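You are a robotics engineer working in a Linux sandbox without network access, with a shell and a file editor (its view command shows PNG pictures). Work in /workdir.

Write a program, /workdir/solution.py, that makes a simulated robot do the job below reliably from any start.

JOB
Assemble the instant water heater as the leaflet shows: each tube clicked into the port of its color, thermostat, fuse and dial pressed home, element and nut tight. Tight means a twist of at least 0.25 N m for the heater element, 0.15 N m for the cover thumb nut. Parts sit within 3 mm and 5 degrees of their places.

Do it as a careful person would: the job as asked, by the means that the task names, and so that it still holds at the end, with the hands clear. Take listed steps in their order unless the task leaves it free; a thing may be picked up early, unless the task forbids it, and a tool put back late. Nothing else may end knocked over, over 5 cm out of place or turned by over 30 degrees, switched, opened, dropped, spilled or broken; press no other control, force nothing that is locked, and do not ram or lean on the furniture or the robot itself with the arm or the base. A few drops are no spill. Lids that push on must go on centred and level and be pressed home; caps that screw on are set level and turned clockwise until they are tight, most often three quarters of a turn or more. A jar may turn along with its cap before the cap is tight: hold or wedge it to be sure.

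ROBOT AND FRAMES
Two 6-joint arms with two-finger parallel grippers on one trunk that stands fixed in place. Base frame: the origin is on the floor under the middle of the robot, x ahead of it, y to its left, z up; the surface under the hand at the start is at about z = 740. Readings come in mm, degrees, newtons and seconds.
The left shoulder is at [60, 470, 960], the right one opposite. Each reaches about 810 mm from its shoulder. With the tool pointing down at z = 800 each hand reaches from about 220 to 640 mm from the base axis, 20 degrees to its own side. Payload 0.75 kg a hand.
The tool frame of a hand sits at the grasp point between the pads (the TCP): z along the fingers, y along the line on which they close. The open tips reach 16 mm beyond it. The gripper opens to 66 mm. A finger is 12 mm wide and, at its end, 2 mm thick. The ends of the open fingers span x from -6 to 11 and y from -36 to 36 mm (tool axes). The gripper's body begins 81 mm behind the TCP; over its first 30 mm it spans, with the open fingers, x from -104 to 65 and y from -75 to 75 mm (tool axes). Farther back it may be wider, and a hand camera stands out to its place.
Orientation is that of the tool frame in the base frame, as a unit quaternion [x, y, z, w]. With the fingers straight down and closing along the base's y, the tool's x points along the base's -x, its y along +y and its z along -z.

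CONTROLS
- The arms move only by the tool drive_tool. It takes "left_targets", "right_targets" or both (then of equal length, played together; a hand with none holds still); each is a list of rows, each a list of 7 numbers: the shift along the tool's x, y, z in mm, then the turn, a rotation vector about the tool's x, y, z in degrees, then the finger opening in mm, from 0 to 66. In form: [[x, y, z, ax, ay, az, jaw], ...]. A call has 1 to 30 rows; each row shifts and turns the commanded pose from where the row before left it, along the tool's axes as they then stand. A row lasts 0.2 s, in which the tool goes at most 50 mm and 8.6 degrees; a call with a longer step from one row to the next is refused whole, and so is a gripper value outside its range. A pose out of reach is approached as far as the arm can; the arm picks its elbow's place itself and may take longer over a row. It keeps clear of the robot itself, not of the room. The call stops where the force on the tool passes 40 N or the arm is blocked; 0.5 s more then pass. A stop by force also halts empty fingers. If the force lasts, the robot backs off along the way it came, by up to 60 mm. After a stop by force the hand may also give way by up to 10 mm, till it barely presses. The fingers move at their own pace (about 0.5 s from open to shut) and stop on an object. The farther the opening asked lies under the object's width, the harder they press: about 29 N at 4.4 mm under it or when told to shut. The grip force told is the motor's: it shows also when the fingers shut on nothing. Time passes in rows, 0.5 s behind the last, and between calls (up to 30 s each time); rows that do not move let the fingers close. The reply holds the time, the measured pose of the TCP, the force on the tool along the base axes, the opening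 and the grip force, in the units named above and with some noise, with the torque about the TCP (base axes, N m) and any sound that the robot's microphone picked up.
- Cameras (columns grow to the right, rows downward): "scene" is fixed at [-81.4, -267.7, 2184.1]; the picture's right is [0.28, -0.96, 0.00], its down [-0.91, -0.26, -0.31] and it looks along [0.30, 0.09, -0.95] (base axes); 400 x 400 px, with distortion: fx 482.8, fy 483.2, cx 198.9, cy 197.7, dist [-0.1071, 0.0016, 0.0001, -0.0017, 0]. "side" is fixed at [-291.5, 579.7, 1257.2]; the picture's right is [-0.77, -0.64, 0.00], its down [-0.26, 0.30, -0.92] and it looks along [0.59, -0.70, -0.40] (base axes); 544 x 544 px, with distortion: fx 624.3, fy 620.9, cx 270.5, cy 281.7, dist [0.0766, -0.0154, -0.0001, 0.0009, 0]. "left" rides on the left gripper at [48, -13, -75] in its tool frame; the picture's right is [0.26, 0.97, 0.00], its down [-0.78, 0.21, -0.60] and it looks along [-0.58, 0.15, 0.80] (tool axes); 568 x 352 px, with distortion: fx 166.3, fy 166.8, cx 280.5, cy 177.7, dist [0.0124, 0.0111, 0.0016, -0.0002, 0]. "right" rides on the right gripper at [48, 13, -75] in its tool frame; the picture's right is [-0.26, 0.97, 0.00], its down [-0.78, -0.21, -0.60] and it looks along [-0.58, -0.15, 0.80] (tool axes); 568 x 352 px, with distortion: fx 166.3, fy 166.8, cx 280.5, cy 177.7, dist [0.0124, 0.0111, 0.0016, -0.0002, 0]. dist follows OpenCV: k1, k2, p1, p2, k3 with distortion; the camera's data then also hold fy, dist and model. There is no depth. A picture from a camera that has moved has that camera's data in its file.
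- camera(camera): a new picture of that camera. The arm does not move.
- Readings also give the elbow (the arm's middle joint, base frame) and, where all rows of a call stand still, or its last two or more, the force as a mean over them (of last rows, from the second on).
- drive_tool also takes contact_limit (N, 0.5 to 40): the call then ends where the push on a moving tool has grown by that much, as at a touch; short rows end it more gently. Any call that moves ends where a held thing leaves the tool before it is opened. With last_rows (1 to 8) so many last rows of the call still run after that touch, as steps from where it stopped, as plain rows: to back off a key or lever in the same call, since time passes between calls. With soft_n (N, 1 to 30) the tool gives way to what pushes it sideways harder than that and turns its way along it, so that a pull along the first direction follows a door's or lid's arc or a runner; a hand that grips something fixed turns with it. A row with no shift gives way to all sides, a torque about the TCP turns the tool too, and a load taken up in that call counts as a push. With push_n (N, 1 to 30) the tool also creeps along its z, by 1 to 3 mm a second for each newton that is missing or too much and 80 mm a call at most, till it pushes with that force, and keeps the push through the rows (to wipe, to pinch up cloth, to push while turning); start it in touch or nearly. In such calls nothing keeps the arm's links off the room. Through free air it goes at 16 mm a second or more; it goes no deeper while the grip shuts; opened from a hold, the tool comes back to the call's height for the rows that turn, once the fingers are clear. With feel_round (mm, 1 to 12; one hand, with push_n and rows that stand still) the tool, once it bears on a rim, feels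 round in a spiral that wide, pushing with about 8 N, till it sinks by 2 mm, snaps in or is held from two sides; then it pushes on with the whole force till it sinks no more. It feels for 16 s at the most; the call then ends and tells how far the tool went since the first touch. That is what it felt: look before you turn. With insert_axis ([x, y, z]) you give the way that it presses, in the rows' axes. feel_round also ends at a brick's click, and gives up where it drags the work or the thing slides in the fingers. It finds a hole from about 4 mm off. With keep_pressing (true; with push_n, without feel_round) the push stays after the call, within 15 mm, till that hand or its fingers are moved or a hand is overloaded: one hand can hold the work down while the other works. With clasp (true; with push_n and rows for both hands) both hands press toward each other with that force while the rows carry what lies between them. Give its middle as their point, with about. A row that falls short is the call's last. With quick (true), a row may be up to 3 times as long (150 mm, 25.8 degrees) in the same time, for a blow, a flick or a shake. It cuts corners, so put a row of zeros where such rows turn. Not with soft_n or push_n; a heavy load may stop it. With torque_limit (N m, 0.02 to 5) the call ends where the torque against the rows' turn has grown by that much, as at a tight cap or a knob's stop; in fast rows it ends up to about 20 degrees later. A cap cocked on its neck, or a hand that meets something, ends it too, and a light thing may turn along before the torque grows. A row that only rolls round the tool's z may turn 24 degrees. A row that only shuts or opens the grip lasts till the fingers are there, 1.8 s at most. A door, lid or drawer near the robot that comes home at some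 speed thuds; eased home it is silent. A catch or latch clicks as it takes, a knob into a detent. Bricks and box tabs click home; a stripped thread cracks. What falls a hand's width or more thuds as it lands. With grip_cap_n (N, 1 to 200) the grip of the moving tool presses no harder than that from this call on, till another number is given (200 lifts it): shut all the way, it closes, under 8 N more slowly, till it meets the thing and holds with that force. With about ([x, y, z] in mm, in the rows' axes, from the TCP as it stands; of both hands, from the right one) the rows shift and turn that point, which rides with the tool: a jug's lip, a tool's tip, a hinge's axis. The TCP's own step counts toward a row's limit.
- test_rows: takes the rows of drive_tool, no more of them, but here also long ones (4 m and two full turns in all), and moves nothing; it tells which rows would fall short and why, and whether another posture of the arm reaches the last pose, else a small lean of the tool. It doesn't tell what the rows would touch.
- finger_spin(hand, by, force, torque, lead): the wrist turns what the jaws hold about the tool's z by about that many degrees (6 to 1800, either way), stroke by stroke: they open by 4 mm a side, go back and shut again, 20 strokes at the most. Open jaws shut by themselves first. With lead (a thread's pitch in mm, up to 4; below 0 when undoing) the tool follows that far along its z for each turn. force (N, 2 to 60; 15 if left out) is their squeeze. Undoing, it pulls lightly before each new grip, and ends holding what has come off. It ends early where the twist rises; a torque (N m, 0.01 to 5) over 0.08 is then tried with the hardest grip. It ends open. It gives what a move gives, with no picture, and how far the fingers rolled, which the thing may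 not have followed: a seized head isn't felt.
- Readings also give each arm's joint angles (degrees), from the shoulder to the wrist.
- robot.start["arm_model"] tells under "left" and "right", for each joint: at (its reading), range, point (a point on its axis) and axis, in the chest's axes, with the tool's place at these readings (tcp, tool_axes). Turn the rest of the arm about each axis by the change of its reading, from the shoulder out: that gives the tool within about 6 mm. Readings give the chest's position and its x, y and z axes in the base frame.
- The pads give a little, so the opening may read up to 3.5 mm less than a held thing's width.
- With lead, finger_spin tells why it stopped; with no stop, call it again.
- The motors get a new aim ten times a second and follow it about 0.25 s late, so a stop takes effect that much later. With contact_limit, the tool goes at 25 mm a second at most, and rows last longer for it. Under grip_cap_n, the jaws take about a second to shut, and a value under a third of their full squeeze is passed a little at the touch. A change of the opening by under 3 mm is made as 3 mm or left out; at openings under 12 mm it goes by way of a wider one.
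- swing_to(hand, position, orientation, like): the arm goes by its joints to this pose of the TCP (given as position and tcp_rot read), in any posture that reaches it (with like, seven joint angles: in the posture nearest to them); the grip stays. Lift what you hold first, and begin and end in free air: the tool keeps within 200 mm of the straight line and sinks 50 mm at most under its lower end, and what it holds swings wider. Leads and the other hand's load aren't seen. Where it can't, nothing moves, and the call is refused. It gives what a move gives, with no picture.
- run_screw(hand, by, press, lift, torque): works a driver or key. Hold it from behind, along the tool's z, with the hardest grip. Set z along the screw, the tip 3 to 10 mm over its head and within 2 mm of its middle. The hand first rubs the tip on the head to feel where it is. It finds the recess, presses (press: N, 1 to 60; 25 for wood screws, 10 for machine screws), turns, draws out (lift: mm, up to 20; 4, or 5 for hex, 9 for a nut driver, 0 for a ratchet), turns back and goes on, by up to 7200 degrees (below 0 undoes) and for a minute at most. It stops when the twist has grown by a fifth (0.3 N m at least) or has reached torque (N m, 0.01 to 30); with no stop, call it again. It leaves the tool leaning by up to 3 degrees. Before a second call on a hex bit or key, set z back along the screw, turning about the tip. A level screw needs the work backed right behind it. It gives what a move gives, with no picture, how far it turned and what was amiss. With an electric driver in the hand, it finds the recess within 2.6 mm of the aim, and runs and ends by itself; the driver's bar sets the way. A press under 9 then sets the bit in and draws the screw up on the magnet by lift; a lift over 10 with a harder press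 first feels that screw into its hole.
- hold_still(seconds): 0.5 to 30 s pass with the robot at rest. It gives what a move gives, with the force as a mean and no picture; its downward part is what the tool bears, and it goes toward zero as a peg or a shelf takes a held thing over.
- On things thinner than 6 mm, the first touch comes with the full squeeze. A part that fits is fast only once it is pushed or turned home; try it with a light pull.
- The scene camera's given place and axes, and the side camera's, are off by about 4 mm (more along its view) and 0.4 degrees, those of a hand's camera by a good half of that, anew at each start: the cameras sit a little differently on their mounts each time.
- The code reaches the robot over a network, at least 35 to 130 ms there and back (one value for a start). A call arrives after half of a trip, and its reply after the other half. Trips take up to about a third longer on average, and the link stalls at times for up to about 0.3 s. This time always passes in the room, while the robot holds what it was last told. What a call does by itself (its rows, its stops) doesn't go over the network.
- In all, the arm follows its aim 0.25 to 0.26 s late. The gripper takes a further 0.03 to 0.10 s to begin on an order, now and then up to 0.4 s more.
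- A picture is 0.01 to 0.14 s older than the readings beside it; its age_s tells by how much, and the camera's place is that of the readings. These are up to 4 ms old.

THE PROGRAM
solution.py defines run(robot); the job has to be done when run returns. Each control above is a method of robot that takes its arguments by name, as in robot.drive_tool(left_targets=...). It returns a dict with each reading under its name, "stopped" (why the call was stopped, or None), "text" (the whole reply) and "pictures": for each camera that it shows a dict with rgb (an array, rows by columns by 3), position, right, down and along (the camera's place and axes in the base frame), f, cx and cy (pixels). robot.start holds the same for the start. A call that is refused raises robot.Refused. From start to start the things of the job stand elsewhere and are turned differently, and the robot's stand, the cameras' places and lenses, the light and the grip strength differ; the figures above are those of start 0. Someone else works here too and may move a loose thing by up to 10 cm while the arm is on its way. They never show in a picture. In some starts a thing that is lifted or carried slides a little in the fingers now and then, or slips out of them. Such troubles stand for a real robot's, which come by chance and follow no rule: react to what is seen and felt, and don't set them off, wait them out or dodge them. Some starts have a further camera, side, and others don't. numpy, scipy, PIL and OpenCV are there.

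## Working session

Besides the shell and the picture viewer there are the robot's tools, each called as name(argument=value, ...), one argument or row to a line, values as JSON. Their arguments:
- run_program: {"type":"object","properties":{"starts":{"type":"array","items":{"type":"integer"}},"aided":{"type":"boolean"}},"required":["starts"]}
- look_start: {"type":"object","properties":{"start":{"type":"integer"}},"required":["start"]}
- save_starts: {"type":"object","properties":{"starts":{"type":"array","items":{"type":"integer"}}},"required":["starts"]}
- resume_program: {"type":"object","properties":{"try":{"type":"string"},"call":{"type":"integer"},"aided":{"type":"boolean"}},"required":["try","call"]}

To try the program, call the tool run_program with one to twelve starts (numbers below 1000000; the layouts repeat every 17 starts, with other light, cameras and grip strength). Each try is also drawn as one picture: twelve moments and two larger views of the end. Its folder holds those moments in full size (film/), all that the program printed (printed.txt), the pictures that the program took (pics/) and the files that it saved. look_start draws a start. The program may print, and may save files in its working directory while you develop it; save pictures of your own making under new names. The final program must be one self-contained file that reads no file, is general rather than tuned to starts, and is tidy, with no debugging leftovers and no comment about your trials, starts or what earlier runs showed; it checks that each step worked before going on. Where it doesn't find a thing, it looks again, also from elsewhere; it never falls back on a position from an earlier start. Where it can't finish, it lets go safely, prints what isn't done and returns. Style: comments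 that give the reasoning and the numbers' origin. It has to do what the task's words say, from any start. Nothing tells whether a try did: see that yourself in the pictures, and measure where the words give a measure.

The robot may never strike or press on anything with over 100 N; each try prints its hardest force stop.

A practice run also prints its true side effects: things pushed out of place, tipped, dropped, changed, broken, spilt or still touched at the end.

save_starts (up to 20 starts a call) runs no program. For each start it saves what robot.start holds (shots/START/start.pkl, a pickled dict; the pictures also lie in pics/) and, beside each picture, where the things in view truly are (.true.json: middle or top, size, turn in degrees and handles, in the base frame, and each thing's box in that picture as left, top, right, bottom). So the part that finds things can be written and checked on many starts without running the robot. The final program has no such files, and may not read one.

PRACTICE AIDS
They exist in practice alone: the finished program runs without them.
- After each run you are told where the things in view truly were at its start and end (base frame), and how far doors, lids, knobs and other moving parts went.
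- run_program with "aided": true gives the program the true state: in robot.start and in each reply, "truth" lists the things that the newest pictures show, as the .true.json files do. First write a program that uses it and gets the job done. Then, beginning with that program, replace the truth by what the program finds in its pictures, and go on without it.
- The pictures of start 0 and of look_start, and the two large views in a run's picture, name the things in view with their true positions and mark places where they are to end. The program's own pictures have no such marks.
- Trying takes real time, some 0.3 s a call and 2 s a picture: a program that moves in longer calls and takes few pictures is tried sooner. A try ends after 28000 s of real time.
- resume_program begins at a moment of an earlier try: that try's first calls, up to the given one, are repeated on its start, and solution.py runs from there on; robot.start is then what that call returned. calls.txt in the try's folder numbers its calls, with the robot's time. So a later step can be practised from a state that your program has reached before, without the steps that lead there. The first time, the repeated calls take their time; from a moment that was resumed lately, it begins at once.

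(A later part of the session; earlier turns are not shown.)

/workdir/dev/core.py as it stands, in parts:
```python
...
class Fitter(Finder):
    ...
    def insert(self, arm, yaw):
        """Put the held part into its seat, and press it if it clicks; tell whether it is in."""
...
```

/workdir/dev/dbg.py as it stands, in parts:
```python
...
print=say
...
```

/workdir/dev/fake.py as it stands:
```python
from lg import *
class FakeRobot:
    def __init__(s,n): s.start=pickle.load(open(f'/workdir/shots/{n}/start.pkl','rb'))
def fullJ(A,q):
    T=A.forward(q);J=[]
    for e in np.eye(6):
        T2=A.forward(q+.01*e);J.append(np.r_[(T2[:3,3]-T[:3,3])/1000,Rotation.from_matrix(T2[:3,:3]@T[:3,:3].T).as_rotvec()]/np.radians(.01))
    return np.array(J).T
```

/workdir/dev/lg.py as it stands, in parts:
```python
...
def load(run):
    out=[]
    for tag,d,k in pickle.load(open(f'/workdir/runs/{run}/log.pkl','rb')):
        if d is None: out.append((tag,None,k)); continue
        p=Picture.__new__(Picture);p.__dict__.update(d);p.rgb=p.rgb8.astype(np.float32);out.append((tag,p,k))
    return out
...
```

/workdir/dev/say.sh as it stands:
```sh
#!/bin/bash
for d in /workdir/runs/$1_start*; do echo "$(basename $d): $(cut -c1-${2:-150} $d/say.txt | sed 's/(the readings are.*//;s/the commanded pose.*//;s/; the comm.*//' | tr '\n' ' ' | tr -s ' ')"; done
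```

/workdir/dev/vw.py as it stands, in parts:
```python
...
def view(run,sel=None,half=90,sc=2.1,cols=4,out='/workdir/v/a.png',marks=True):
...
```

```bash
cd /workdir; cat src/f_hands.py
```

```text
# ---------------------------------------------------------------- handling parts

ON_TABLE = (8, 8, 0, 0, 0, 8)              # how far a standing part may be from where it was seen
IN_HAND = (1.5, 0.5, 1.5, 1, 2.5, 1.5)     # ... and a held one: it slides along the pads and swivels between them
SLID = (4, 0.7, 4, 1.5, 7, 6)
FINGER_ROOM = 18                           # the fingers open this much wider than a part to take it
EMPTY = 2                                  # shut fingers that read less hold nothing
HOVER = 16                                 # a long move ends within about 8 mm of its goal's height


# The tool leans by `lean` throughout; it grips at `turn` from the part's own x and ends at `yaw`.
Plan = collections.namedtuple("Plan", "cost arm lean turn yaw")


def holding(kind, turn, lean):
    """The tool's pose, in a part's frame, when it grips that part. A leaning fingertip's lower
    corner dips, so the grip is that much higher."""
    axes = tool_axes(turn, lean)
    height = kind.grip + (TIP_FRONT - PINCH[0]) * abs(np.sin(np.radians(lean))) * 0.7
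    return pose(axes, [0, 0, height] - axes @ (PINCH + [0, kind.aside, 0]))


def rolled(tool, angle):
    """The tool's pose after a turn about the line through PINCH."""
    return tool @ upright(PINCH, angle) @ upright(-PINCH)


def yaw_of(tool):
    """The yaw that tool_axes would be given for this pose."""
    return heading(tool[:3, 1]) - 90


class Handler:
    """Takes parts up and sets them down; knows where the case and the parts stand."""

    def __init__(self, robot):
        self.robot = robot
        self.left, self.right = Arm(robot, "left"), Arm(robot, "right")
        self.parts, self.case, self.case_lost = all_parts(), None, False
        # The held part, its pose in the tool's frame, and the plan by which it is carried.
        self.part = self.hold = self.carrying = None

    def named(self, name):
        return next(part for part in self.parts if part.name == name)

    def holds(self, arm):
        return self.part is not None and self.carrying.arm is arm

    def solids(self, but=None):
        return [planes for part in self.parts if part is not but and part.place is not None and part is not self.part
                for planes in placed(part.kind.shape.solids, part.place)]

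    def obstacles(self, but=None):
        stand = box(600, 1400, 0, STAND_TOP, STAND_FRONT - 300)
        return [stand, *placed(CASE_BULK, self.case), *self.solids(but)]

    # ---- planning

    def cost(self, arm, tool, opening, stroke, obstacles, depth):
        """How awkward the tool's pose is, with a stroke straight up from it and with the fingers
        reaching `depth` down the sides of a part."""
        if not (arm.reaches(tool) and arm.reaches(shifted(tool, z=stroke))):
            return np.inf
        joints, points = arm.joints_for(tool), hand_points(opening)
        wanted = np.minimum(12, 0.3 * (TIP_Z - points[:, 2]))
        room = clearance(carry(tool, points), obstacles)
        if room.min() < -6:
            return np.inf
        crowding = np.max(wanted - room)
        # On the shoulder's slanting arc the fingers should come down beside the part, not onto it.
        arc = arm.jacobian(joints, PINCH)[:, 1]
        sweep = abs(arc @ tool[:3, 1] / arc[2]) * min(depth, 24)
        # An elbow near straight makes the arm's height uncertain.
        return (3 * max(0, crowding) + max(0, sweep - 4) + abs(joints[5]) / 45 + abs(joints[3]) / 8
                + max(0, 22 - joints[4]) + max(0, 30 - joints[2] + arm.crank) / 5)

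    def plan(self, arm, part, target, entry, source=None):
        """The least awkward way for this arm to take the part from its place to `target`."""
        kind, obstacles = part.kind, self.obstacles(part)
        source = part.place if source is None else source
        best = Plan(np.inf, arm, 0, 0, 0)
        for lean in range(0, 40, 3):
            if lean / 2 >= best.cost:
                break

            def cost(place, turn, width, stroke):
                return self.cost(arm, place @ holding(kind, turn, lean), width + FINGER_ROOM, stroke, obstacles, kind.top - kind.grip)

            put = functools.cache(lambda turn, width: (cost(target, turn, width, entry), turn))
            for turn, width in kind.widths.items():
                here = lean / 2 + cost(source, turn, width, kind.draw)
                if here < best.cost:
                    there, end_turn = min(put(other % 360, width) for other in range(turn, turn + 360, kind.period if kind.keyed else 15))
                    if here + there < best.cost:
                        best = Plan(here + there, arm, lean, turn, heading(target[:3, 0]) + end_turn)
        return best

    # ---- getting there

    def move(self, arm, joints, stay_high):
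        """Go high enough for the hand and what it holds to pass over everything."""
        points = hand_points(OPEN)
        if self.holds(arm):
            points = np.r_[points, carry(self.hold, np.r_[self.part.kind.shape.corners, [[0, 0, 0]]])]
        tops = [part.place[2, 3] + part.kind.top for part in self.parts if part.place is not None and part is not self.part]
        level = max([PLATE + 58, *tops]) + 20
        arm.travel(arm.over(joints, points, level) if stay_high else joints, points, level)

    def park(self, arm):
        if not arm.parked:
            side = np.sign(arm.shoulder[1])
            self.move(arm, arm.joints_for(pose(tool_axes(-15 * side), arm.shoulder + [290, -80 * side, 40])), True)
            arm.parked = True

    def travel(self, arm, joints, stay_high=False):
        """One arm works at a time, while the other waits before its shoulder."""
        self.park(self.left if arm is self.right else self.right)
        arm.parked = False
        self.move(arm, joints, stay_high)

    def off_line(self, arm, goal, point):
        """If the shoulder alone took a point of the tool to its height at `goal`: the joints
        there, and how far off it would be in x, y and yaw."""
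        joints, wanted = arm.joints, carry(goal, point)
        for _ in range(2):
            rate = arm.jacobian(joints, point)[2, 1]
            joints = joints + SHOULDER * (wanted - carry(arm.true_pose(joints), point))[2] / rate
        tool = arm.true_pose(joints)
        return joints, np.r_[(wanted - carry(tool, point))[:2], wrapped(yaw_of(goal) - yaw_of(tool))]

    def line_up(self, arm, goal, point, within):
        """Bring the point onto the shoulder's arc through its goal. The wrist does the last
        3.5 mm, which tilts the tool by a degree at most."""
        joints, miss = self.off_line(arm, goal, point)
        tilt = np.linalg.norm(to_twist(inverse(goal) @ arm.true_pose(joints))[3:])
        if np.hypot(*miss[:2]) > 3.5 or tilt > 3:
            arm.follow(np.linspace(arm.joints, arm.joints_for(goal) + arm.joints - joints, 4), 8)
        for _ in range(3):
            joints, miss = self.off_line(arm, goal, point)
            if np.hypot(*miss[:2]) < within and abs(miss[2]) < 0.8:
                break
            turning = [wrapped(yaw_of(arm.true_pose(joints + step)) - yaw_of(arm.true_pose(joints))) for step in np.eye(6)[3:]]
            step = np.linalg.solve(np.vstack([arm.jacobian(joints, point)[:2, 3:], turning]), miss)
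            arm.nudge(np.clip(0.85 * step, -3, 3))

    def lower(self, arm, goal, point, gap, within):
        """Let the shoulder bring the point to `gap` above its goal, give or take `within`."""
        owed = 0
        for _ in range(6):
            before = carry(arm.tool, point)[2]
            depth = before - carry(goal, point)[2] - gap
            if abs(depth) < within or owed > 8:
                return
            step = depth - 2 if depth > 6 or depth < 0 else depth
            arm.dip(step)
            owed = max(0, owed + step - before + carry(arm.tool, point)[2])

    def touch_down(self, arm, height):
        """Go down till something stops the hand; `height()` tells how far off that should be."""
        arm.dip(max(height() - 2, 3))
        heights = [height()]
        for _ in range(8):
            arm.dip(3.5)
            heights.append(height())
            # Friction alone can hold the shoulder through one step, but not through two.
            if len(heights) > 2 and heights[-3] - heights[-1] < 2:
                return heights[-2]
        raise Trouble("nothing was felt under the hand")

    # ---- looking

    def in_the_way(self, picture, but=None):
        """The solids of all parts but one, with the held part where it is in this picture."""
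        held = placed(self.part.kind.shape.solids, picture.tool @ self.hold) if self.part else []
        return held + self.solids(but)

    def see_standing(self, picture, part, reach):
        """Measure a part that stands in view, within about `reach` of where it was seen."""
        kind = part.kind
        # Only a large thing shows its distance better than the arm's model tells it.
        sigma = np.add(ON_TABLE, (0, 0, 3 if kind in (COVER, ELEMENT, TUBE) else 0, 0, 0, 0))
        match = measure_widely(kind.shape, part.place, sigma, [picture], grid(reach, 4), within=1.5 * reach,
                               screens=self.in_the_way(picture, part) + ([] if part.fitted else kind.holder(part.place)))
        if match.support < 0.55:
            part.lose()
            raise Trouble(f"the {part.name} is not where it was seen")
        part.place = match.place

    def see_held(self, arm, picture):
        """Measure how the part lies in the fingers: first as it was, then as if it had slid."""
        if arm.opening < EMPTY:
            raise Trouble(f"the {self.part.name} has left the fingers")
        pivot, in_hand, slid = inverse(self.hold) @ pose(origin=PINCH), IN_HAND, SLID
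        if self.part.kind.top < 20 and self.part.kind is not GASKET:
            # A tenth of a pixel in a small part's size is a millimetre in its depth; the touch before the grip told that better.
            in_hand, slid = np.multiply((IN_HAND, SLID), (1, 1, 0.15, 1, 1, 1))
        shape, guess = self.part.kind.shape, picture.tool @ self.hold
        match = measure(shape, guess, in_hand, [picture], spans=(3, 2, 1.5), pivot=pivot)
        if match.support < 0.7:
            starts = [sign * step for step in np.diag(slid)[[0, 2, 4, 5]] for sign in (1, -1)]
            other = measure_widely(shape, guess, slid, [picture], [np.zeros(6), *starts], 8, pivot, spans=(6, 4, 3, 2, 1.5))
            match = other if other.support > match.support + 0.12 else match
        if match.support > 0.5:
            self.hold = inverse(picture.tool) @ match.place
        return match.support > 0.5

    def see_case(self, picture):
        """Measure the case anew: near the hand the picture is truer than the arm's model."""
        screens = self.in_the_way(picture)
        match = measure(CASE, self.case, (1.5, 1.5, 1, 0.3, 0.3, 0.5), [picture], screens=screens)
        if match.support < 0.6:
            # The case stands loose, and tightening a thread can turn it by some degrees.
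            starts = [(*start[:5], turn) for start in grid(7, 7) for turn in (0, -4, 4)]
            match = measure_widely(CASE, self.case, (6, 6, 2, 0.5, 0.5, 4), [picture], starts, spans=(7, 4, 3, 2, 1.5), screens=screens)
        self.case_lost = match.support < 0.5
        if self.case_lost:
            raise Trouble("the case is not where it was seen")
        self.move_case(match.place)

    def move_case(self, place):
        for part in self.parts:
            if part.fitted:
                part.place = place @ inverse(self.case) @ part.place
        self.case = place

    # ---- taking and leaving

    def straddle(self, arm, part, goal, feel):
        """Bring the open fingers down on both sides of a part, to the tool pose `goal()`."""
        kind = part.kind

        def over_ledge():
            tips = [(x, side * arm.opening / 2, TIP_Z) for x in (TIP_BACK, TIP_FRONT) for side in (1, -1)]
            return carry(arm.tool, tips)[:, 2].min() - part.place[2, 3] - kind.ledge

        # The fingers come down beside the part only once it has been seen from just above.
        self.travel(arm, arm.raised(arm.joints_for(goal()), kind.top - kind.grip + 22))
        self.see_standing(arm.look(), part, 8)
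        self.line_up(arm, goal(), PINCH, 2)
        if feel and kind.ledge is not None:
            # A picture cannot tell a small thing's height to the millimetre; a touch beside it can.
            rise = self.touch_down(arm, over_ledge)
            part.place = shifted(part.place, z=rise if abs(rise) < 8 else 0)
        self.lower(arm, goal(), PINCH, 4, 2.5)
        self.see_standing(arm.look(), part, 4)
        self.line_up(arm, goal(), PINCH, 1.2)
        self.lower(arm, goal(), PINCH, 0, 1)

    def shut(self, arm, width):
        """Shut the fingers; tell whether they hold something of that width. The pads give up to 3.5 mm."""
        arm.grip(0)
        return width - 4 < arm.opening < width + 1.5

    def pick(self, part, plan):
        arm, kind, first_yaw = plan.arm, part.kind, heading(part.place[:3, 0])

        def goal():
            place = part.place if kind.keyed else upright(part.place[:3, 3], first_yaw)
            return place @ holding(kind, plan.turn, plan.lean)

        arm.jaw = min(OPEN, kind.widths[plan.turn] + FINGER_ROOM)
        self.straddle(arm, part, goal, feel=True)
        if not self.shut(arm, kind.widths[plan.turn]):
            raise Trouble(f"the fingers shut to {arm.opening:.0f} mm on the {part.name}")
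        self.part, self.hold, self.carrying = part, inverse(arm.tool) @ part.place, plan
        self.hold[1, 3] += kind.aside - carry(self.hold, (0, 0, kind.grip))[1]
        arm.slide(kind.draw + 4)

    def held_goal(self, target, yaw):
        """The tool's pose that stands the held part upright on `target`, with the tool at that
        yaw or, if the part's own turn matters, at the nearest one that suits it."""
        tool = inverse(self.hold)
        turn = yaw - yaw_of(tool)
        if self.part.kind.keyed:
            turn += wrapped(heading(target[:3, 0]) - turn, self.part.kind.period)
        return upright(target[:3, 3], turn) @ tool

    def foot(self, arm):
        return (arm.tool @ self.hold)[:3, 3]

    def let_go(self, arm):
        part = self.part
        arm.relax()
        part.place = arm.tool @ self.hold
        self.part = None
        arm.grip(arm.opening + 11)
        arm.slide(part.kind.top - part.kind.grip + 8)
        arm.take_over()
```

```bash
cd /workdir; cat src/g_find.py; cat dev/dbg.py
```

```text
# ---------------------------------------------------------------- finding things

# Spots that the hands look at from above, near enough that two views share every place the arms
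# reach: the table before the right arm, before the left arm and between them, then the stand.
SPOTS = [(330, -450), (480, -450), (480, -300), (330, -300), (330, 150), (480, 150), (480, 300), (330, 300),
         (330, 0), (480, 0), (480, -150), (330, -150), (330, -600), (170, -150), (170, 0), (170, 150)]
VIEW_HEIGHT, VIEW_REACH = 1000, 210
FARTHEST = 640                 # the arms reach no farther; the leaflet, with its drawings of the parts, stands beyond

# Views of the case for calibrating an arm: the tool's yaw and lean, and its place (outward,
# sideways, up) from the plate's middle, as seen from the shoulder. The left arm has to lean to get there.
SURVEY = {"right": [(0, 0, 10, 0, 130), (70, 0, 0, 20, 110), (-70, 0, 0, -20, 110), (0, 30, 40, 0, 110), (0, 0, -100, 0, 100)],
          "left": [(0, 20, 0, 0, 140), (0, 35, 20, 0, 120), (50, 15, -20, 20, 120), (-50, 15, -20, -20, 120), (0, 0, -150, 0, 100)]}

# Searches for the case (sigma, starts, spans): before an arm is calibrated, and while it is.
ROUGHLY = ((20, 20, 10, 5, 5, 8), grid(36, 12), (10, 8, 6, 4, 3, 2, 1.5))
NEARLY = ((10, 10, 5, 3, 3, 3), grid(6, 6), (6, 4, 3, 2, 1.5))

# A sighting's score is the share of its edges that show, times how well its colours do. Over two
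# views, parts score 0.45 or more but for glare or shade; print and shadows seldom reach 0.35.
SURE, FAIR = 0.45, 0.36

Sighting = collections.namedtuple("Sighting", "score place")


def apart(place, other):
    return np.hypot(*(place - other)[:2, 3])


class Finder(Handler):
    """Finds the case and the parts with the hands' cameras."""

    def look_from(self, arm, tool):
        if not self.holds(arm):
            arm.jaw = OPEN
        self.travel(arm, arm.joints_for(tool), stay_high=True)
        picture = arm.look()
        if not arm.fingers_seen:
            arm.find_fingers(picture)
        if self.holds(arm):
            picture.screens += placed(self.part.kind.shape.solids, picture.tool @ self.hold)
        return picture

    def arm_for(self, point):
        return self.right if point[1] < 75 else self.left

    def look_at(self, spot):
        """A picture with the fingers pointing at the spot, as nearly straight down as the arm
        allows; None if it can't be had."""
        arm = self.arm_for(spot)
        for lean in (0, 8, -8, 16, -16, 24, -24, 32, -32, 40):
            axes = tool_axes(heading(spot - arm.shoulder[:2]), lean)
            tool = pose(axes, (*spot, TRAY) + axes[:, 2] * (VIEW_HEIGHT - TRAY) / axes[2, 2])
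            if arm.reaches(tool, bend=24):
                picture = self.look_from(arm, tool)
                picture.spot, picture.reach = spot, VIEW_REACH
                return picture

    def spots_by(self, point):
        """Two spots just beyond a point: looking at them, the hand has it in view clear of the fingers."""
        outward = about_z(heading(point - self.arm_for(point).shoulder))
        return [(point + outward @ (45, side, 0))[:2] for side in (-45, 45)]

    def ground(self, part, points):
        """The points at the height that the part's foot would have there."""
        if part.kind is HOUSING:
            return np.c_[points, np.full(len(points), PLATE)]
        points = np.c_[points, np.where(points[:, 0] < STAND_FRONT, STAND_TOP, TRAY + part.kind.perch)].astype(float)
        cover = self.named("cover")
        for place, middle, half, top in ((self.case, 0, (86, 66), 0), (cover.place, -6, (81, 43), 35)):
            if place is not None:
                on_it = (np.abs(carry(inverse(place), points)[:, :2] - (middle, 0)) < half).all(1)
                points[on_it, 2] = place[2, 3] + top
        return points

    def in_view(self, part, picture, feet):
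        screens = [] if part.kind is HOUSING else placed(CASE_BULK[:1], shifted(self.case, z=-2))
        near = (np.abs(feet[:, :2] - picture.spot) < picture.reach).all(1) & (feet[:, 0] < FARTHEST)
        near[near] = picture.shows(feet[near] + [0, 0, part.kind.shape.patches[0][1][0, 2]], screens)
        return near

    def sightings(self, part, picture):
        """Where a picture may show the part: found by its colours, then measured by its edges."""
        kind, marks = part.kind, np.arange(-picture.reach, picture.reach, 2.5)
        feet = self.ground(part, np.stack(np.meshgrid(marks, marks), -1).reshape(-1, 2) + picture.spot)
        turns = np.arange(0, 360, 5) if kind.period == 360 else [0]
        found = []
        for place in colour_matches(kind.shape, part.colour, picture, feet[self.in_view(part, picture, feet)], turns):
            if kind.period == 360:
                # Large things show the error of the arm's model, which may not be calibrated yet.
                match = measure_widely(kind.shape, place, (8, 8, 6, 3, 3, 6), [picture], grid(5, 5), spans=(6, 4, 3, 2, 1.5))
            else:
                starts = [(0, 0, 0, 0, 0, turn) for turn in range(0, kind.period or 1, 20)]
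                sigma = (4, 4, 1 + kind.top / 20, 0, 0, 90)
                match = measure_widely(kind.shape, place, sigma, [picture], starts, spans=(3, 2, 1.5), screens=kind.holder(place))
            found.append(Sighting(match.support * colour_score(kind.shape, part.colour, picture, match.place),
                                  upright((*match.place[:2, 3], place[2, 3]), heading(match.place[:3, 0]))))
        return found

    def agreed(self, part, views):
        """The sightings that other views bear out. One view alone can take the top of a tall
        thing for a low thing behind it; from elsewhere that would lie in another place."""
        for sighting in itertools.chain(*views.values()):
            votes = {picture: max((other for other in found if apart(other.place, sighting.place) < 15),
                                  key=lambda other: other.score, default=Sighting(0, None))
                     for picture, found in views.items()}
            scores = sorted(vote.score for picture, vote in votes.items()
                            if vote.score or self.in_view(part, picture, sighting.place[None, :3, 3])[0])
            if len(scores) > 1 and scores[-2]:
                nearest = min((picture for picture in votes if votes[picture].score > 0.8 * scores[-1]),
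                              key=lambda picture: apart(picture.camera, sighting.place))
                # Glare or a finger may spoil a view, so the two best count the most.
                yield Sighting((np.sqrt(scores[-1] * scores[-2]) * 2 + np.mean(scores)) / 3, votes[nearest].place)

    def vacant(self, part, place):
        """Whether nothing that is known stands there: ports and collets look much like the nut."""
        return clearance(place[None, :3, 3] + [0, 0, part.kind.top - 4], self.obstacles(part))[0] > 3

    def allot(self, views, least):
        """Give each part the best sighting that scores `least`."""
        claims = [(sighting, part) for part in views for sighting in self.agreed(part, views[part])]
        for (score, place), part in sorted(claims, key=lambda claim: -claim[0].score):
            if score > least and part.place is None and self.vacant(part, place):
                part.place, part.score = place, score

    def find(self, parts, near=None):
        """Look from spot after spot, the nearest first, till all these parts are found."""
        spots, followed = list(np.array(SPOTS, float)), []
        if near is not None:
            spots = self.spots_by(near) + sorted(spots, key=lambda spot: np.linalg.norm(spot - near[:2]))
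        for part in parts:
            part.lose()
        views = {part: {} for part in parts}
        while spots and views:
            picture = self.look_at(spots.pop(0))
            for part in views if picture else ():
                views[part][picture] = self.sightings(part, picture)
            # With nothing to go by, nothing is settled before both trays have been seen.
            if near is None and len(spots) > len(SPOTS) - 8 and not followed:
                continue
            self.allot(views, SURE)
            self.report_find(parts, picture)
            views = {part: views[part] for part in views if part.place is None}
            hints = [sighting for part in views for sighting in itertools.chain(*views[part].values())
                     if sighting.score > FAIR and self.vacant(part, sighting.place)
                     and all(apart(sighting.place, place) > 20 for place in followed)]
            if hints and len(followed) < 4:
                followed.append(max(hints, key=lambda sighting: sighting.score).place)
                spots[:0] = self.spots_by(followed[-1][:3, 3])
        self.allot(views, FAIR)

    def locate(self, part):
        if part.place is None:
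            self.find([part], part.last_seen)
        if part.place is None:
            raise Trouble(f"the {part.name} cannot be found")
        return part.place

    def overviews(self):
        """Pictures of the whole table: the fixed camera's, then the hands' from spot after spot."""
        self.park(self.left)
        self.park(self.right)
        picture = Picture(self.robot.camera(camera="scene")["pictures"]["scene"])
        picture.spot, picture.reach = np.mean(SPOTS, 0), 500
        yield picture
        for spot in sorted(np.array(SPOTS, float), key=lambda spot: abs(spot[1] - picture.spot[1])):
            yield from filter(None, [self.look_at(spot)])

    def find_case(self):
        """Find the case by its red and blue ports, and make sure of it from close by."""
        case = Part("case", HOUSING, (0, 0), 0, 0, 0)
        for overview in self.overviews():
            for score, place in sorted(self.sightings(case, overview), key=lambda sighting: -sighting.score)[:1]:
                picture = self.view_case(self.right, place, *SURVEY["right"][0]) if score > 0.25 else None
                match = picture and self.measure_case(picture, place, ROUGHLY)
                if match and match.support > 0.55:
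                    self.case_lost = False
                    return self.move_case(upright((*match.place[:2, 3], PLATE), heading(match.place[:3, 0])))
        raise Trouble("the case cannot be found")

    def view_case(self, arm, case, yaw, lean, *offset):
        """A picture from one of the survey's poses, drawn in as far as the arm needs; None if it is out of reach."""
        outward = heading(case[:3, 3] - arm.shoulder)
        for back in range(0, 200, 5):
            tool = pose(tool_axes(outward + yaw, lean), case[:3, 3] + about_z(outward) @ np.subtract(offset, (back, 0, 0)))
            if arm.reaches(tool, bend=24):
                return self.look_from(arm, tool)

    def measure_case(self, picture, guess, search):
        sigma, starts, spans = search
        return measure_widely(CASE, guess, sigma, [picture], starts, spans=spans, screens=self.solids())

    def survey(self, arm):
        """Calibrate an arm on the case. The right arm's measure of it is the one that counts."""
        sightings = []
        for view in SURVEY[arm.side]:
            picture = self.view_case(arm, self.case, *view)
            match = picture and self.measure_case(picture, self.case, NEARLY if sightings else ROUGHLY)
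            if match and match.support > 0.5:
                sightings.append((picture, match.place))
                self.case = arm.calibrate(sightings, self.case, known=arm is self.left)
        if len(sightings) < 3 or not arm.fingers_seen:
            raise Trouble(f"the {arm.side} hand's camera could not be calibrated")


import pickle, time, traceback
np.set_printoptions(suppress=True, linewidth=200, precision=2)
LOG = [];SAID=[]
def say(*a): SAID.append(' '.join(map(str,a)))
print=say
def truth(reply, name):
    return [t for t in reply.get("truth", []) if t["name"] == name]
def tpose(t, z=None):
    return upright([t["centre"][0], t["centre"][1], t["foot_top_z"][0] if z is None else z], t["yaw"])
def keep(tag, pic, **k):
    pic.rgb8 = pic.__dict__.get('rgb8',pic.rgb.astype("uint8")); d = dict(pic.__dict__); del d["rgb"];d.pop("tinted",0)
    LOG.append((tag, d, k))
def dump():
    pickle.dump(LOG, open("log.pkl", "wb"))
def state(tag,arm,**k):
    r=arm.reply;s=arm.side
    LOG.append((tag,None,dict(k,side=s,aim=arm.aim.copy(),q=arm.joints.copy(),F=np.array(r.get(s+'_mean force',r[s+'_force'])),M=np.array(r[s+'_wrist_torque']),tool=arm.tool,open=arm.opening,gf=r[s+'_gripper_force'],jr=np.delete(r[s+'_joint angles'],2),pos=np.array(r[s+'_position']),quat=np.array(r[s+'_tcp_rot']),text=extra(r),t=r['t'],stopped=r['stopped'])))
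def extra(r):
    return ' | '.join(l for l in r['text'].split('\n') if not l.startswith(('t:','left_','right_','chest','left joints','right joints','stops so')))[:300]
def _wrap(cls,name):
    f=getattr(cls,name)
    def g(self,*a,**k):
        q0=self.joints.copy()
        try: return f(self,*a,**k)
        finally: state(name,self,q0=q0,goal=a[0] if name in('nudge','dip') else (a[0][-1] if name=='follow' else None))
    setattr(cls,name,g)
for _n in('follow','circle','roll','nudge','dip','ease','grip'): _wrap(Arm,_n)
_note=Arm.note
def note(self,reply):
    _note(self,reply)
    if extra(reply) and reply['t']>0 and extra(reply)!='heard: snap': say('   !',round(reply['t']),extra(reply))
Arm.note=note
TN={'gasket':'heater gasket','fuse':'thermal fuse','thermostat':'thermostat','element':'heater element','thumb nut':'cover thumb nut','dial':'thermostat dial','white tube':'white vent tube','blue tube':'blue inlet tube','red tube':'red outlet tube','cover':'wiring cover'}
def tilt(P): return Rotation.from_matrix(P[:3,:3]@about_z(-heading(P[:3,0]))).as_rotvec(degrees=True)[:2]

_look=Arm.look
def look(self):
    self.pic=_look(self);return self.pic
Arm.look=look
_ss=Handler.see_standing
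def ss(self,pic,part,reach):
    pl=part.place
    try: _ss(self,pic,part,reach)
    except Trouble as e:
        keep('lost',pic,name=part.name,place=pl);raise
    keep('standing',pic,name=part.name,place=part.place)
Handler.see_standing=ss
def rel(H,arm,part):
    P=inverse(H.case)@arm.tool@H.hold;return P[:3,3]-part.seat[:3,3],tilt(P)
_sh=Handler.see_held
def sh(self,arm,pic):
    ok=_sh(self,arm,pic);keep('held' if ok else 'heldlost',pic,case=self.case,name=self.part.name,place=pic.tool@self.hold)
    if not ok: TR.append('?')
    return ok
Handler.see_held=sh
_sc=Handler.see_case
def sc(self,pic):
    try: _sc(self,pic)
    except Trouble:
        keep('caselost',pic,case=self.case);raise
Handler.see_case=sc
_se=Fitter.in_seat
def se(self,pic,part):
    pl=_se(self,pic,part);ok=pl is not None;keep('seated' if ok else 'unseated',pic,case=self.case,name=part.name,place=pl if ok else self.seat(part))
    if not ok: TR.append('u')
    return pl
Fitter.in_seat=se
def report(self,arm,part,turned,torques):
    LOG.append(('stroke',None,dict(t=arm.reply['t'],name=part.name,turned=turned,torques=(100*np.array(torques)).astype(int),z=carry(arm.tool,PINCH)[2])))
Fitter.report=report
def report_find(self,parts,pic):
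    LOG.append(('find',None,dict(t=now(self),found={p.name:(p.place,p.score) for p in parts if p.place is not None},sought=[p.name for p in parts])))
_la=Finder.look_at
def la(self,spot):
    pic=_la(self,spot)
    if pic: keep('over',pic,case=self.case)
    return pic
Finder.look_at=la
Finder.report_find=report_find
_si=Fitter.slide_in
TR=[]
def si(self,arm,yaw):
    a=rel(self,arm,self.part)[0];ok=_si(self,arm,yaw);b=rel(self,arm,self.part)[0];TR.append('+' if ok else '-')
    LOG.append(('trial',None,dict(t=arm.reply['t'],name=self.part.name,a=a,b=b,ok=ok,F=arm.reply[arm.side+'_force'][2],lean=self.carrying.lean)));return ok
Fitter.slide_in=si
def note_done(self,part,h,c):
    tr=''.join(TR);say('%s:%s%d%s%s'%(part.name[:3],self.carrying.arm.side[0],self.carrying.lean,tr,'c' if c else '%.1f'%h));TR.clear()
    LOG.append(('done',None,dict(t=now(self),name=part.name)))
Job.note_done=note_done
def now(H): return round(max(H.left.reply['t'],H.right.reply['t']))
def note_trouble(self):
    say('   t',now(self),''.join(TR),[l.split(' in ')[-1] for l in traceback.format_exc().split('\n') if 'File' in l and ' in g' not in l][1:]);TR.clear()
Job.note_trouble=note_trouble
_run=run
def run(robot):
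    try: main(robot)
    except Exception:
        say(''.join(l[-60:]+';' for l in traceback.format_exc().split('\n') if 'File' in l and ' in g' not in l).replace('  File "solution.py", line',''),traceback.format_exc().split('\n')[-2][:150])
    dump();open('say.txt','w').write('\n'.join(SAID))
```

```bash
cd /workdir; cat dev/vw.py dev/lg.py; dev/say.sh 026 120 | grep -E "start(10|14|6|9|5|7|11):" | sed 's/\[[^]]*\]//g'
```

```text
from fake import *
KN={p.name:p.kind for p in all_parts()}
def view(run,sel=None,half=90,sc=2.1,cols=4,out='/workdir/v/a.png',marks=True):
    ims=[]
    for i,(tag,p,k) in enumerate(load(run)):
        if p is None or (sel and not sel(i,tag,k)): continue
        mk=[];scr=[]
        if k.get('place') is not None and k.get('name'):
            sh=KN[k['name']].shape;mk.append((drawn(p,sh,k['place']),(0,255,0)));scr=placed(sh.solids,k['place'])
        if k.get('case') is not None: mk.append((drawn(p,CASE,k['case'],scr),(255,0,255)))
        ims.append(zoom(p,carry(p.tool,[0,0,22]),half,sc,f"{i} {tag} {k.get('name')}"[:34],mk if marks else (),1.2))
    sheet(ims,cols,out)
if __name__=='__main__': view(sys.argv[1])
import pickle,sys,numpy as np,cv2
sys.path.insert(0,'/workdir/dev')
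from core import *
from sheet import *
np.set_printoptions(suppress=True,linewidth=200,precision=2)
def load(run):
    out=[]
    for tag,d,k in pickle.load(open(f'/workdir/runs/{run}/log.pkl','rb')):
        if d is None: out.append((tag,None,k)); continue
        p=Picture.__new__(Picture);p.__dict__.update(d);p.rgb=p.rgb8.astype(np.float32);out.append((tag,p,k))
    return out
def zoom(p,point,half,sc,tag='',marks=(),gain=1.):
    """crop round a 3d point; marks: list of (points3d,colour)"""
    c=p.pixels(np.array(point,float)) if len(point)==3 else np.array(point,float)
    M=np.array([[sc,0,half*sc-c[0]*sc],[0,sc,half*sc-c[1]*sc]],float)
    im=cv2.warpAffine(np.clip(p.rgb*gain,0,255).astype('uint8'),M,(int(2*half*sc),)*2,flags=cv2.INTER_CUBIC)
    for P,col in marks:
        if len(P)==0: continue
        for u in p.pixels(P)@M[:,:2].T+M[:,2]:
            if np.all(abs(u)<1e4): cv2.circle(im,tuple((u*16).astype(int).tolist()),12,col,-1,cv2.LINE_AA,4)
    cv2.putText(im,tag,(4,16),0,0.5,(255,0,255),2);return im
def drawn(p,shape,place,screens=()):
    e=shape.outline(carry(inverse(place),p.camera[:3,3]));P=carry(place,e[:,:3]);return P[p.shows(P,screens)]
def plan(p,place,z,x0,x1,y0,y1,k=6):
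    X,Y=np.meshgrid(np.arange(x0*k,x1*k)/k,np.arange(y1*k,y0*k,-1)/k)
    u=p.pixels(carry(place,np.stack([X,Y,0*X+z],-1))).astype(np.float32)
    return np.clip(cv2.remap(p.rgb,u,None,cv2.INTER_CUBIC),0,255).astype('uint8')
026_start10: gas:r0+0.0 ele:r6+1.2 the:r0---+c fus:r0+c col:r0+0.4 col:r0+0.7 col:r0+-0.8 cov:r0+0.0 thu:r0-+-0.5 dia:r0+c blu:r6+c whi:r0+c red:r0+c 
026_start11: gas:r0+0.1 ! 530 stopped in row 4 (right hand): the held thing left the tool; Trouble: stopped in row 4 (right hand): the held thing left the tool; t 530 +  ele:r150.6 Trouble: the thermostat is not where it was seen. t 611  the:r0-+c fus:r0-+c ! 1015 stopped in row 6 (right hand): the force on the tool passed its limit at 40 N col:r0+1.0 col:r0+0.4 col:r0+0.3 cov:r0+-0.1 thu:r0??+0.1 dia:r0+c red:r0+c whi:r0+c blu:r0+c 
026_start14: gas:r0+-0.0 ele:r12+0.7 the:r0+c Trouble: the fuse does not go into its seat. t 1020 ++?++?++??+  ! 1082 heard: pop Trouble: the fuse does not go into its seat. t 1215 --?-??-??-??-?-???  fus:r0+c col:r0+0.0 col:r0+u0.4 col:r0+0.6 cov:r0+0.1 thu:r0+-0.8 dia:r0+c blu:r9+c whi:r0+c red:r0--+c 
026_start5: Trouble: the gasket is not where it was seen. t 248  gas:r0+-0.0 ele:l21+0.8 Trouble: the thermostat is not where it was seen. t 616  the:r0---+c fus:r0+c ! 1055 stopped in row 4 (right hand): the force on the tool passed its limit at 40 N col:r15+-0.5 ! 1149 stopped in row 5 (right hand): the force on the tool passed its limit at 40 N col:r12+-0.5 ! 1240 stopped in row 6 (right hand): the force on the tool passed its limit at 40 N col:r9+0.2 cov:r0+0.1 thu:r0+-0.7 ! 1784 heard: pop ! 1789 heard: snap, snap dia:r0+c blu:r21+c whi:r18+c red:r15+c 
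026_start6: gas:r0+0.1 ele:r12+0.7 the:r0-+c fus:r0+c ! 938 stopped in row 6 (right hand): the force on the tool passed its limit at 41 N col:r0+0.9 col:r0+-1.1 ! 1094 stopped in row 4 (right hand): the force on the tool passed its limit at 40 N Trouble: stopped in row 4 (right hand): the force on the tool passed its limit at 40 N t 1094 +  col:r00.7 cov:r0+0.4 thu:r0+-0.4 dia:r0+c red:r0+c whi:r0+c blu:r0+c 
026_start7: gas:r0+0.2 ! 632 stopped in row 3 (right hand): the force on the tool passed its limit at 40 N Trouble: stopped in row 3 (right hand): the force on the tool passed its limit at 40 N t 632 +  ele:l180.7 the:r18+c Trouble: the fuse is not where it was seen. t 830  fus:r3+c ! 1138 stopped in row 6 (right hand): the force on the tool passed its limit at 40 N col:l24+0.1 ! 1288 stopped in row 6 (left hand): the force on the tool passed its limit at 40 N col:l12+-0.3 ! 1443 stopped in row 6 (left hand): the force on the tool passed its limit at 40 N col:l0+-0.6 cov:r6+-0.2 ! 2131 stopped in row 4 (right hand): the held thing left the tool; Trouble: stopped in row 4 (right hand): the held thing left the tool; t 2131 +  thu:r6uu-0.7 ! 2239 heard: pop dia:r9+c red:r27+c whi:r21+c blu:r18+c 
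026_start9: gas:r0+0.0 ele:r12+0.7 the:r0-+c fus:r0+c col:r0+1.1 col:r0+0.9 col:r0+0.3 cov:r0+0.2 thu:r0+-0.6 dia:r0+c red:r6+c whi:r0+c blu:r0+c 
```

```bash
cd /workdir/dev; cat > t7.py <<'E'
from vw import *
for run in ('026_start2','026_start8'):
    L=load(run)
    print(run)
    for i,(tag,p,k) in enumerate(L):
        if tag=='lost' : print(i,tag,k['name'],k['place'][:3,3])
        if tag=='find' and 'thumb nut' in k['found']: print(i,tag,k['t'],k['found']['thumb nut'][0][:3,3],round(k['found']['thumb nut'][1],2))
E
python3 t7.py; python3 - <<'E'
import sys;sys.path.insert(0,'/workdir/dev')
from vw import *
n=[0]
def sel(i,tag,k):
    if tag=='lost' and n[0]<4: n[0]+=1;return True
view('026_start2',sel,half=70,sc=2.6,out='/workdir/v/a.png')
n=[0]
view('026_start8',sel,half=70,sc=2.6,out='/workdir/v/b.png')
import cv2
cv2.imwrite('/workdir/v/a.png',np.vstack([cv2.imread('/workdir/v/a.png'),cv2.imread('/workdir/v/b.png')]))
E
```

```text
026_start2
33 find 113 [ 333.95 -364.2   744.  ] 0.8
36 find 119 [ 333.95 -364.2   744.  ] 0.8
776 lost thumb nut [ 333.07 -361.41  743.54]
784 find 1304 [ 331.76 -364.99  744.  ] 0.8
795 lost thumb nut [ 333.02 -361.24  743.24]
803 find 1332 [ 331.75 -365.46  744.  ] 0.82
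814 lost thumb nut [ 332.87 -361.48  743.49]
822 find 1360 [ 331.66 -365.29  744.  ] 0.8
833 lost thumb nut [ 333.53 -361.04  743.56]
853 find 1414 [ 333.79 -363.73  744.  ] 0.8
863 lost thumb nut [ 333.45 -361.14  743.49]
871 find 1443 [ 331.72 -365.24  744.  ] 0.79
882 lost thumb nut [ 333.33 -361.15  743.49]
890 find 1471 [ 332.24 -364.5   744.  ] 0.83
901 lost thumb nut [ 333.3  -360.85  743.54]
909 find 1499 [ 332.24 -364.8   744.  ] 0.89
920 lost thumb nut [ 333.13 -361.1   743.26]
026_start8
34 find 118 [ 278.68 -266.59  744.  ] 0.68
38 find 129 [ 278.68 -266.59  744.  ] 0.68
858 lost thumb nut [ 279.21 -264.63  744.66]
866 find 1452 [ 280.05 -267.    744.  ] 0.7
876 lost thumb nut [ 279.32 -264.8   744.64]
884 find 1480 [ 279.82 -266.53  744.  ] 0.69
894 lost thumb nut [ 278.71 -264.5   744.69]
902 find 1508 [ 279.44 -266.76  744.  ] 0.71
911 lost thumb nut [ 279.07 -264.84  744.73]
931 find 1561 [ 279.93 -266.93  744.  ] 0.63
941 lost thumb nut [ 279.06 -264.48  744.6 ]
949 find 1591 [ 279.81 -266.81  744.  ] 0.74
959 lost thumb nut [ 279.13 -264.43  744.66]
967 find 1619 [ 279.59 -267.55  744.  ] 0.68
977 lost thumb nut [ 279.45 -264.45  744.75]
984 find 1646 [ 279.77 -266.81  744.  ] 0.68
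994 lost thumb nut [ 278.86 -264.55  744.27]
```

View /workdir/v/a.png

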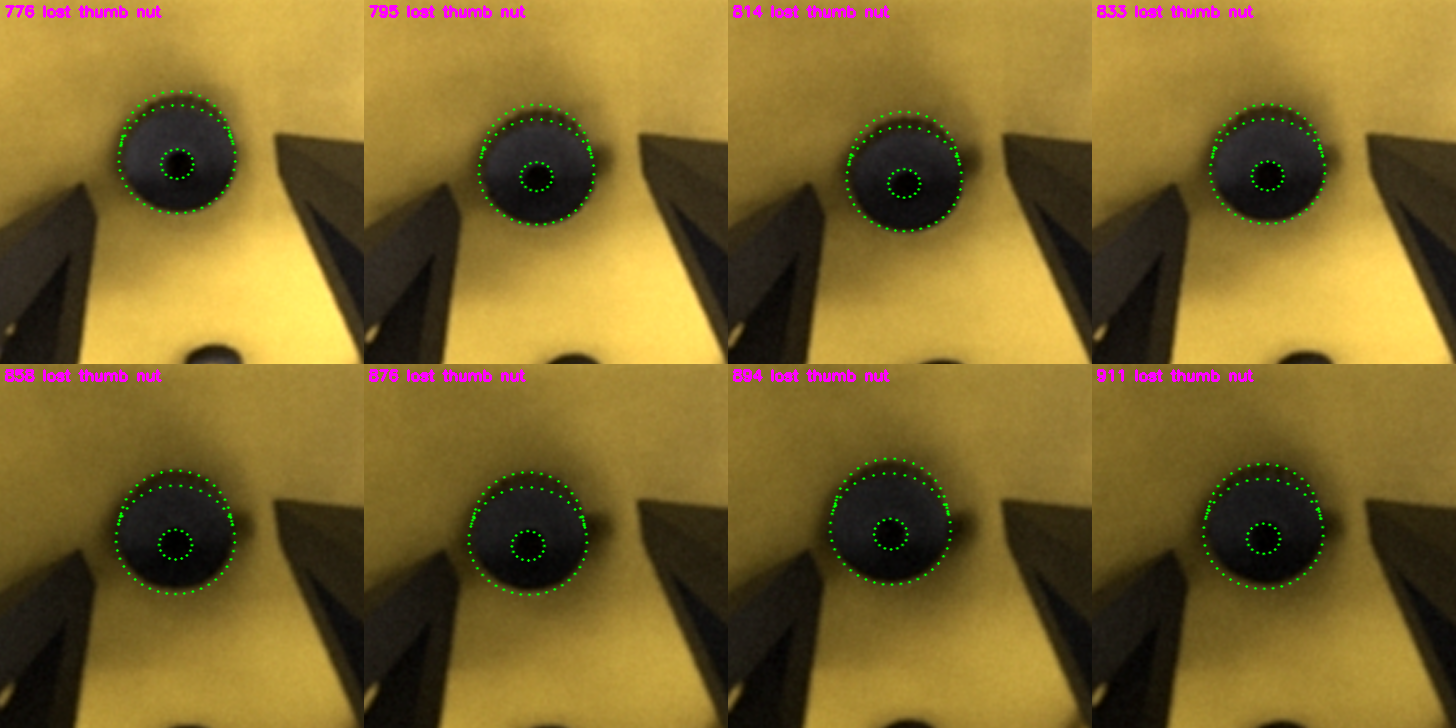

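```bash
cd /workdir/dev; python3 - <<'E'
import sys;sys.path.insert(0,'/workdir/dev')
from vw import *
import cv2
ims=[]
for run in ('026_start3','026_start12','026_start5'):
    n=[0]
    def sel(i,tag,k):
        if tag=='lost' and n[0]<4: n[0]+=1;print(run,i,k['name'],k['place'][:3,3]);return True
    view(run,sel,half=90,sc=2,out='/workdir/v/b.png');im=cv2.imread('/workdir/v/b.png');ims.append(np.pad(im,((0,0),(0,1440-im.shape[1]),(0,0))))
cv2.imwrite('/workdir/v/a.png',np.vstack(ims))
E
```

```text
026_start3 37 gasket [325.51 268.49 744.  ]
026_start3 121 gasket [106.81 -10.64 872.74]
026_start3 132 gasket [105.57  -6.09 872.74]
026_start3 143 gasket [105.55  -6.14 872.74]
026_start12 113 gasket [106.2   -8.21 871.75]
026_start12 123 gasket [106.52  -8.43 871.75]
026_start12 133 gasket [106.4   -8.57 871.75]
026_start12 144 gasket [106.84  -8.28 871.75]
026_start5 108 gasket [109.42  -7.89 870.23]
026_start5 344 thermostat [354.46 212.49 745.5 ]
```

View /workdir/v/a.png

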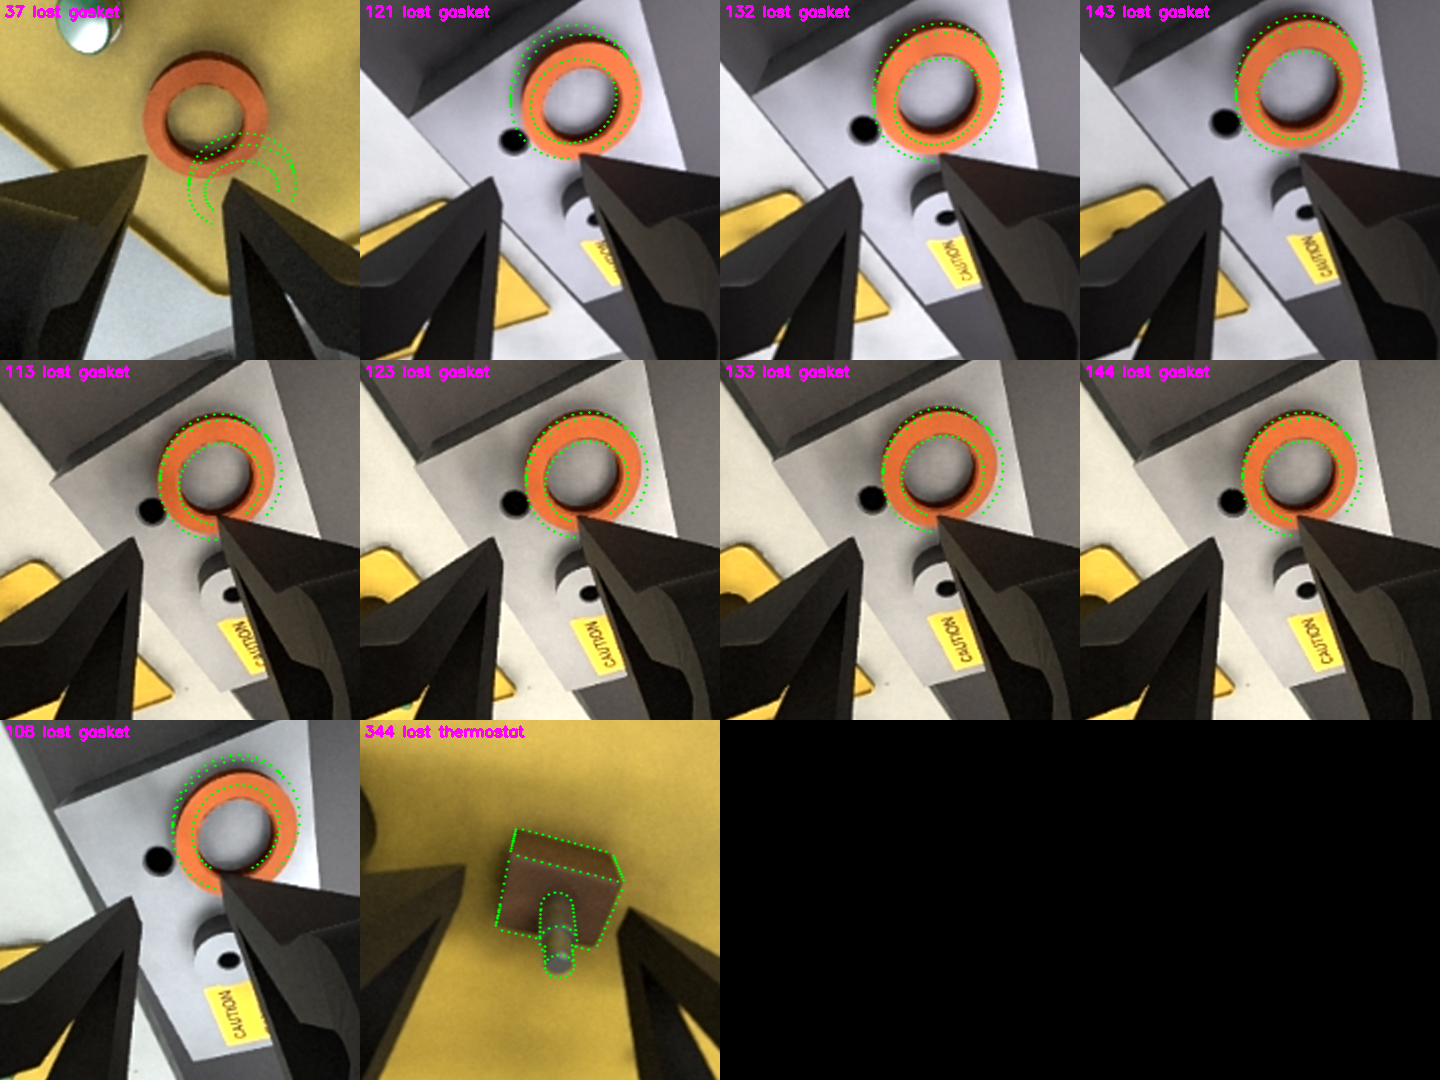

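```bash
cd /workdir/dev; python3 - <<'E'
import sys;sys.path.insert(0,'/workdir/dev')
from vw import *
n=[0]
def sel(i,tag,k):
    if tag=='lost' : n[0]+=1;print(i,k['name'],k['place'][:3,3]);return n[0] in (1,2,3)
view('026_start1',sel,half=170,sc=1.4,cols=3)
E
```

```text
244 cover [496.01 189.22 744.  ]
284 cover [451.63 145.87 744.  ]
301 cover [454.81 147.99 751.24]
325 cover [451.46 145.81 744.  ]
340 cover [454.19 148.22 751.17]
357 cover [454.44 148.08 751.29]
368 cover [451.44 145.82 744.  ]
```

View /workdir/v/a.png

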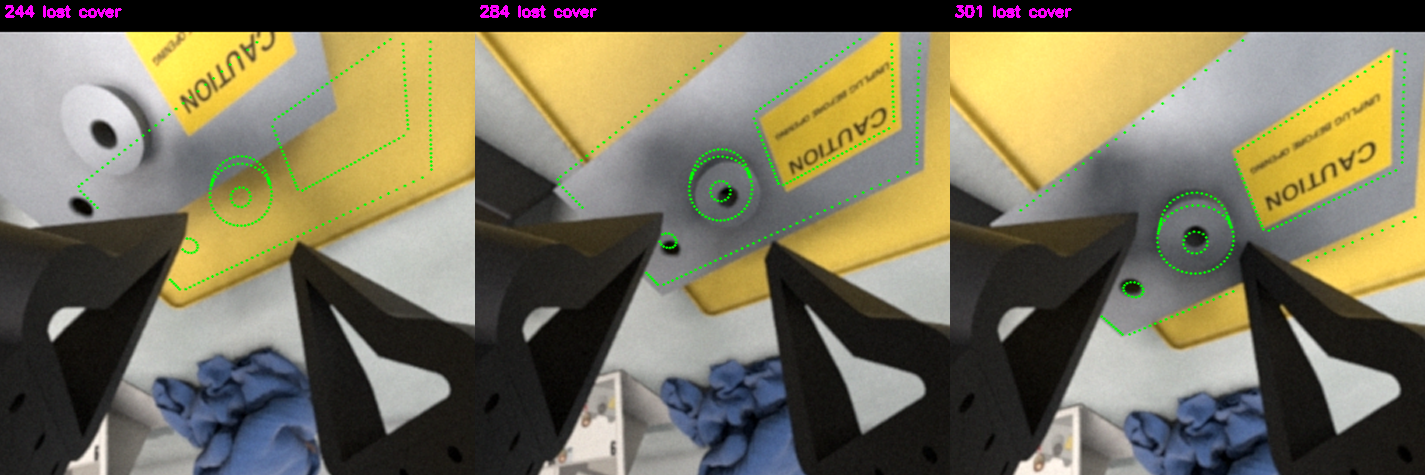

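```bash
cd /workdir; grep -l "left the tool" runs/*/say.txt runs/*/printed.txt 2>/dev/null | while read f; do echo "$f: $(grep -A2 '! .*left the tool' $f | grep -E '^   t|^   !' | cut -c1-130 | sed 's/stopped in row//;s/the held.*//' | tr '\n' ' ' | tr -s ' ')"; done; grep -c . runs/026_start1/calls.txt; head -5 runs/026_start1/calls.txt
```

```text
runs/025_start1/say.txt:  ! 195 11 (left hand): t 195 ['install', 'fetch', 'take', 'pick', 'slide', 'follow', 'send'] ! 524 6 (left hand): t 524 ['rest_cover', 'set_down', 'approach', 'travel', 'move', 'travel', 'follow', 'send'] 
runs/025_start13/say.txt:  ! 946 6 (right hand): ! 1039 6 (right hand): the force on the tool passed its limit at 40 N (the readings are from after the stop); th 
runs/025_start14/say.txt:  ! 1163 9 (right hand): t 1163 +++++ ['install', 'insert', 'si', 'slide_in', 'circle', 'send'] 
runs/026_start1/say.txt:  ! 483 6 (left hand): t 483 ['rest_cover', 'set_down', 'approach', 'travel', 'move', 'travel', 'follow', 'send'] 
runs/026_start11/say.txt:  ! 530 4 (right hand): t 530 + ['install', 'screw', 'stroke', 'roll', 'send'] 
runs/026_start2/say.txt:  ! 144 6 (left hand): t 144 ['rest_cover', 'set_down', 'approach', 'travel', 'move', 'travel', 'follow', 'send'] ! 367 7 (right hand): t 367 ['install', 'put_in', 'fetch', 'take', 'pick', 'slide', 'follow', 'send'] 
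runs/026_start7/say.txt:  ! 2131 4 (right hand): t 2131 + ['install', 'screw', 'stroke', 'roll', 'send'] 
runs/008_start12/printed.txt: 
runs/019_start12/printed.txt:  ! 521 5 (right hand): 
runs/020_start3/printed.txt:  ! 109 6 (left hand): 
runs/021_start3/printed.txt:  ! 619 4 (right hand): ! 641 10 (right hand): ! 660 10 (right hand): 
372
1 0.8 s swing_to
2 1.6 s swing_to
3 7.2 s drive_tool
4 9.4 s drive_tool
5 9.5 s camera
```

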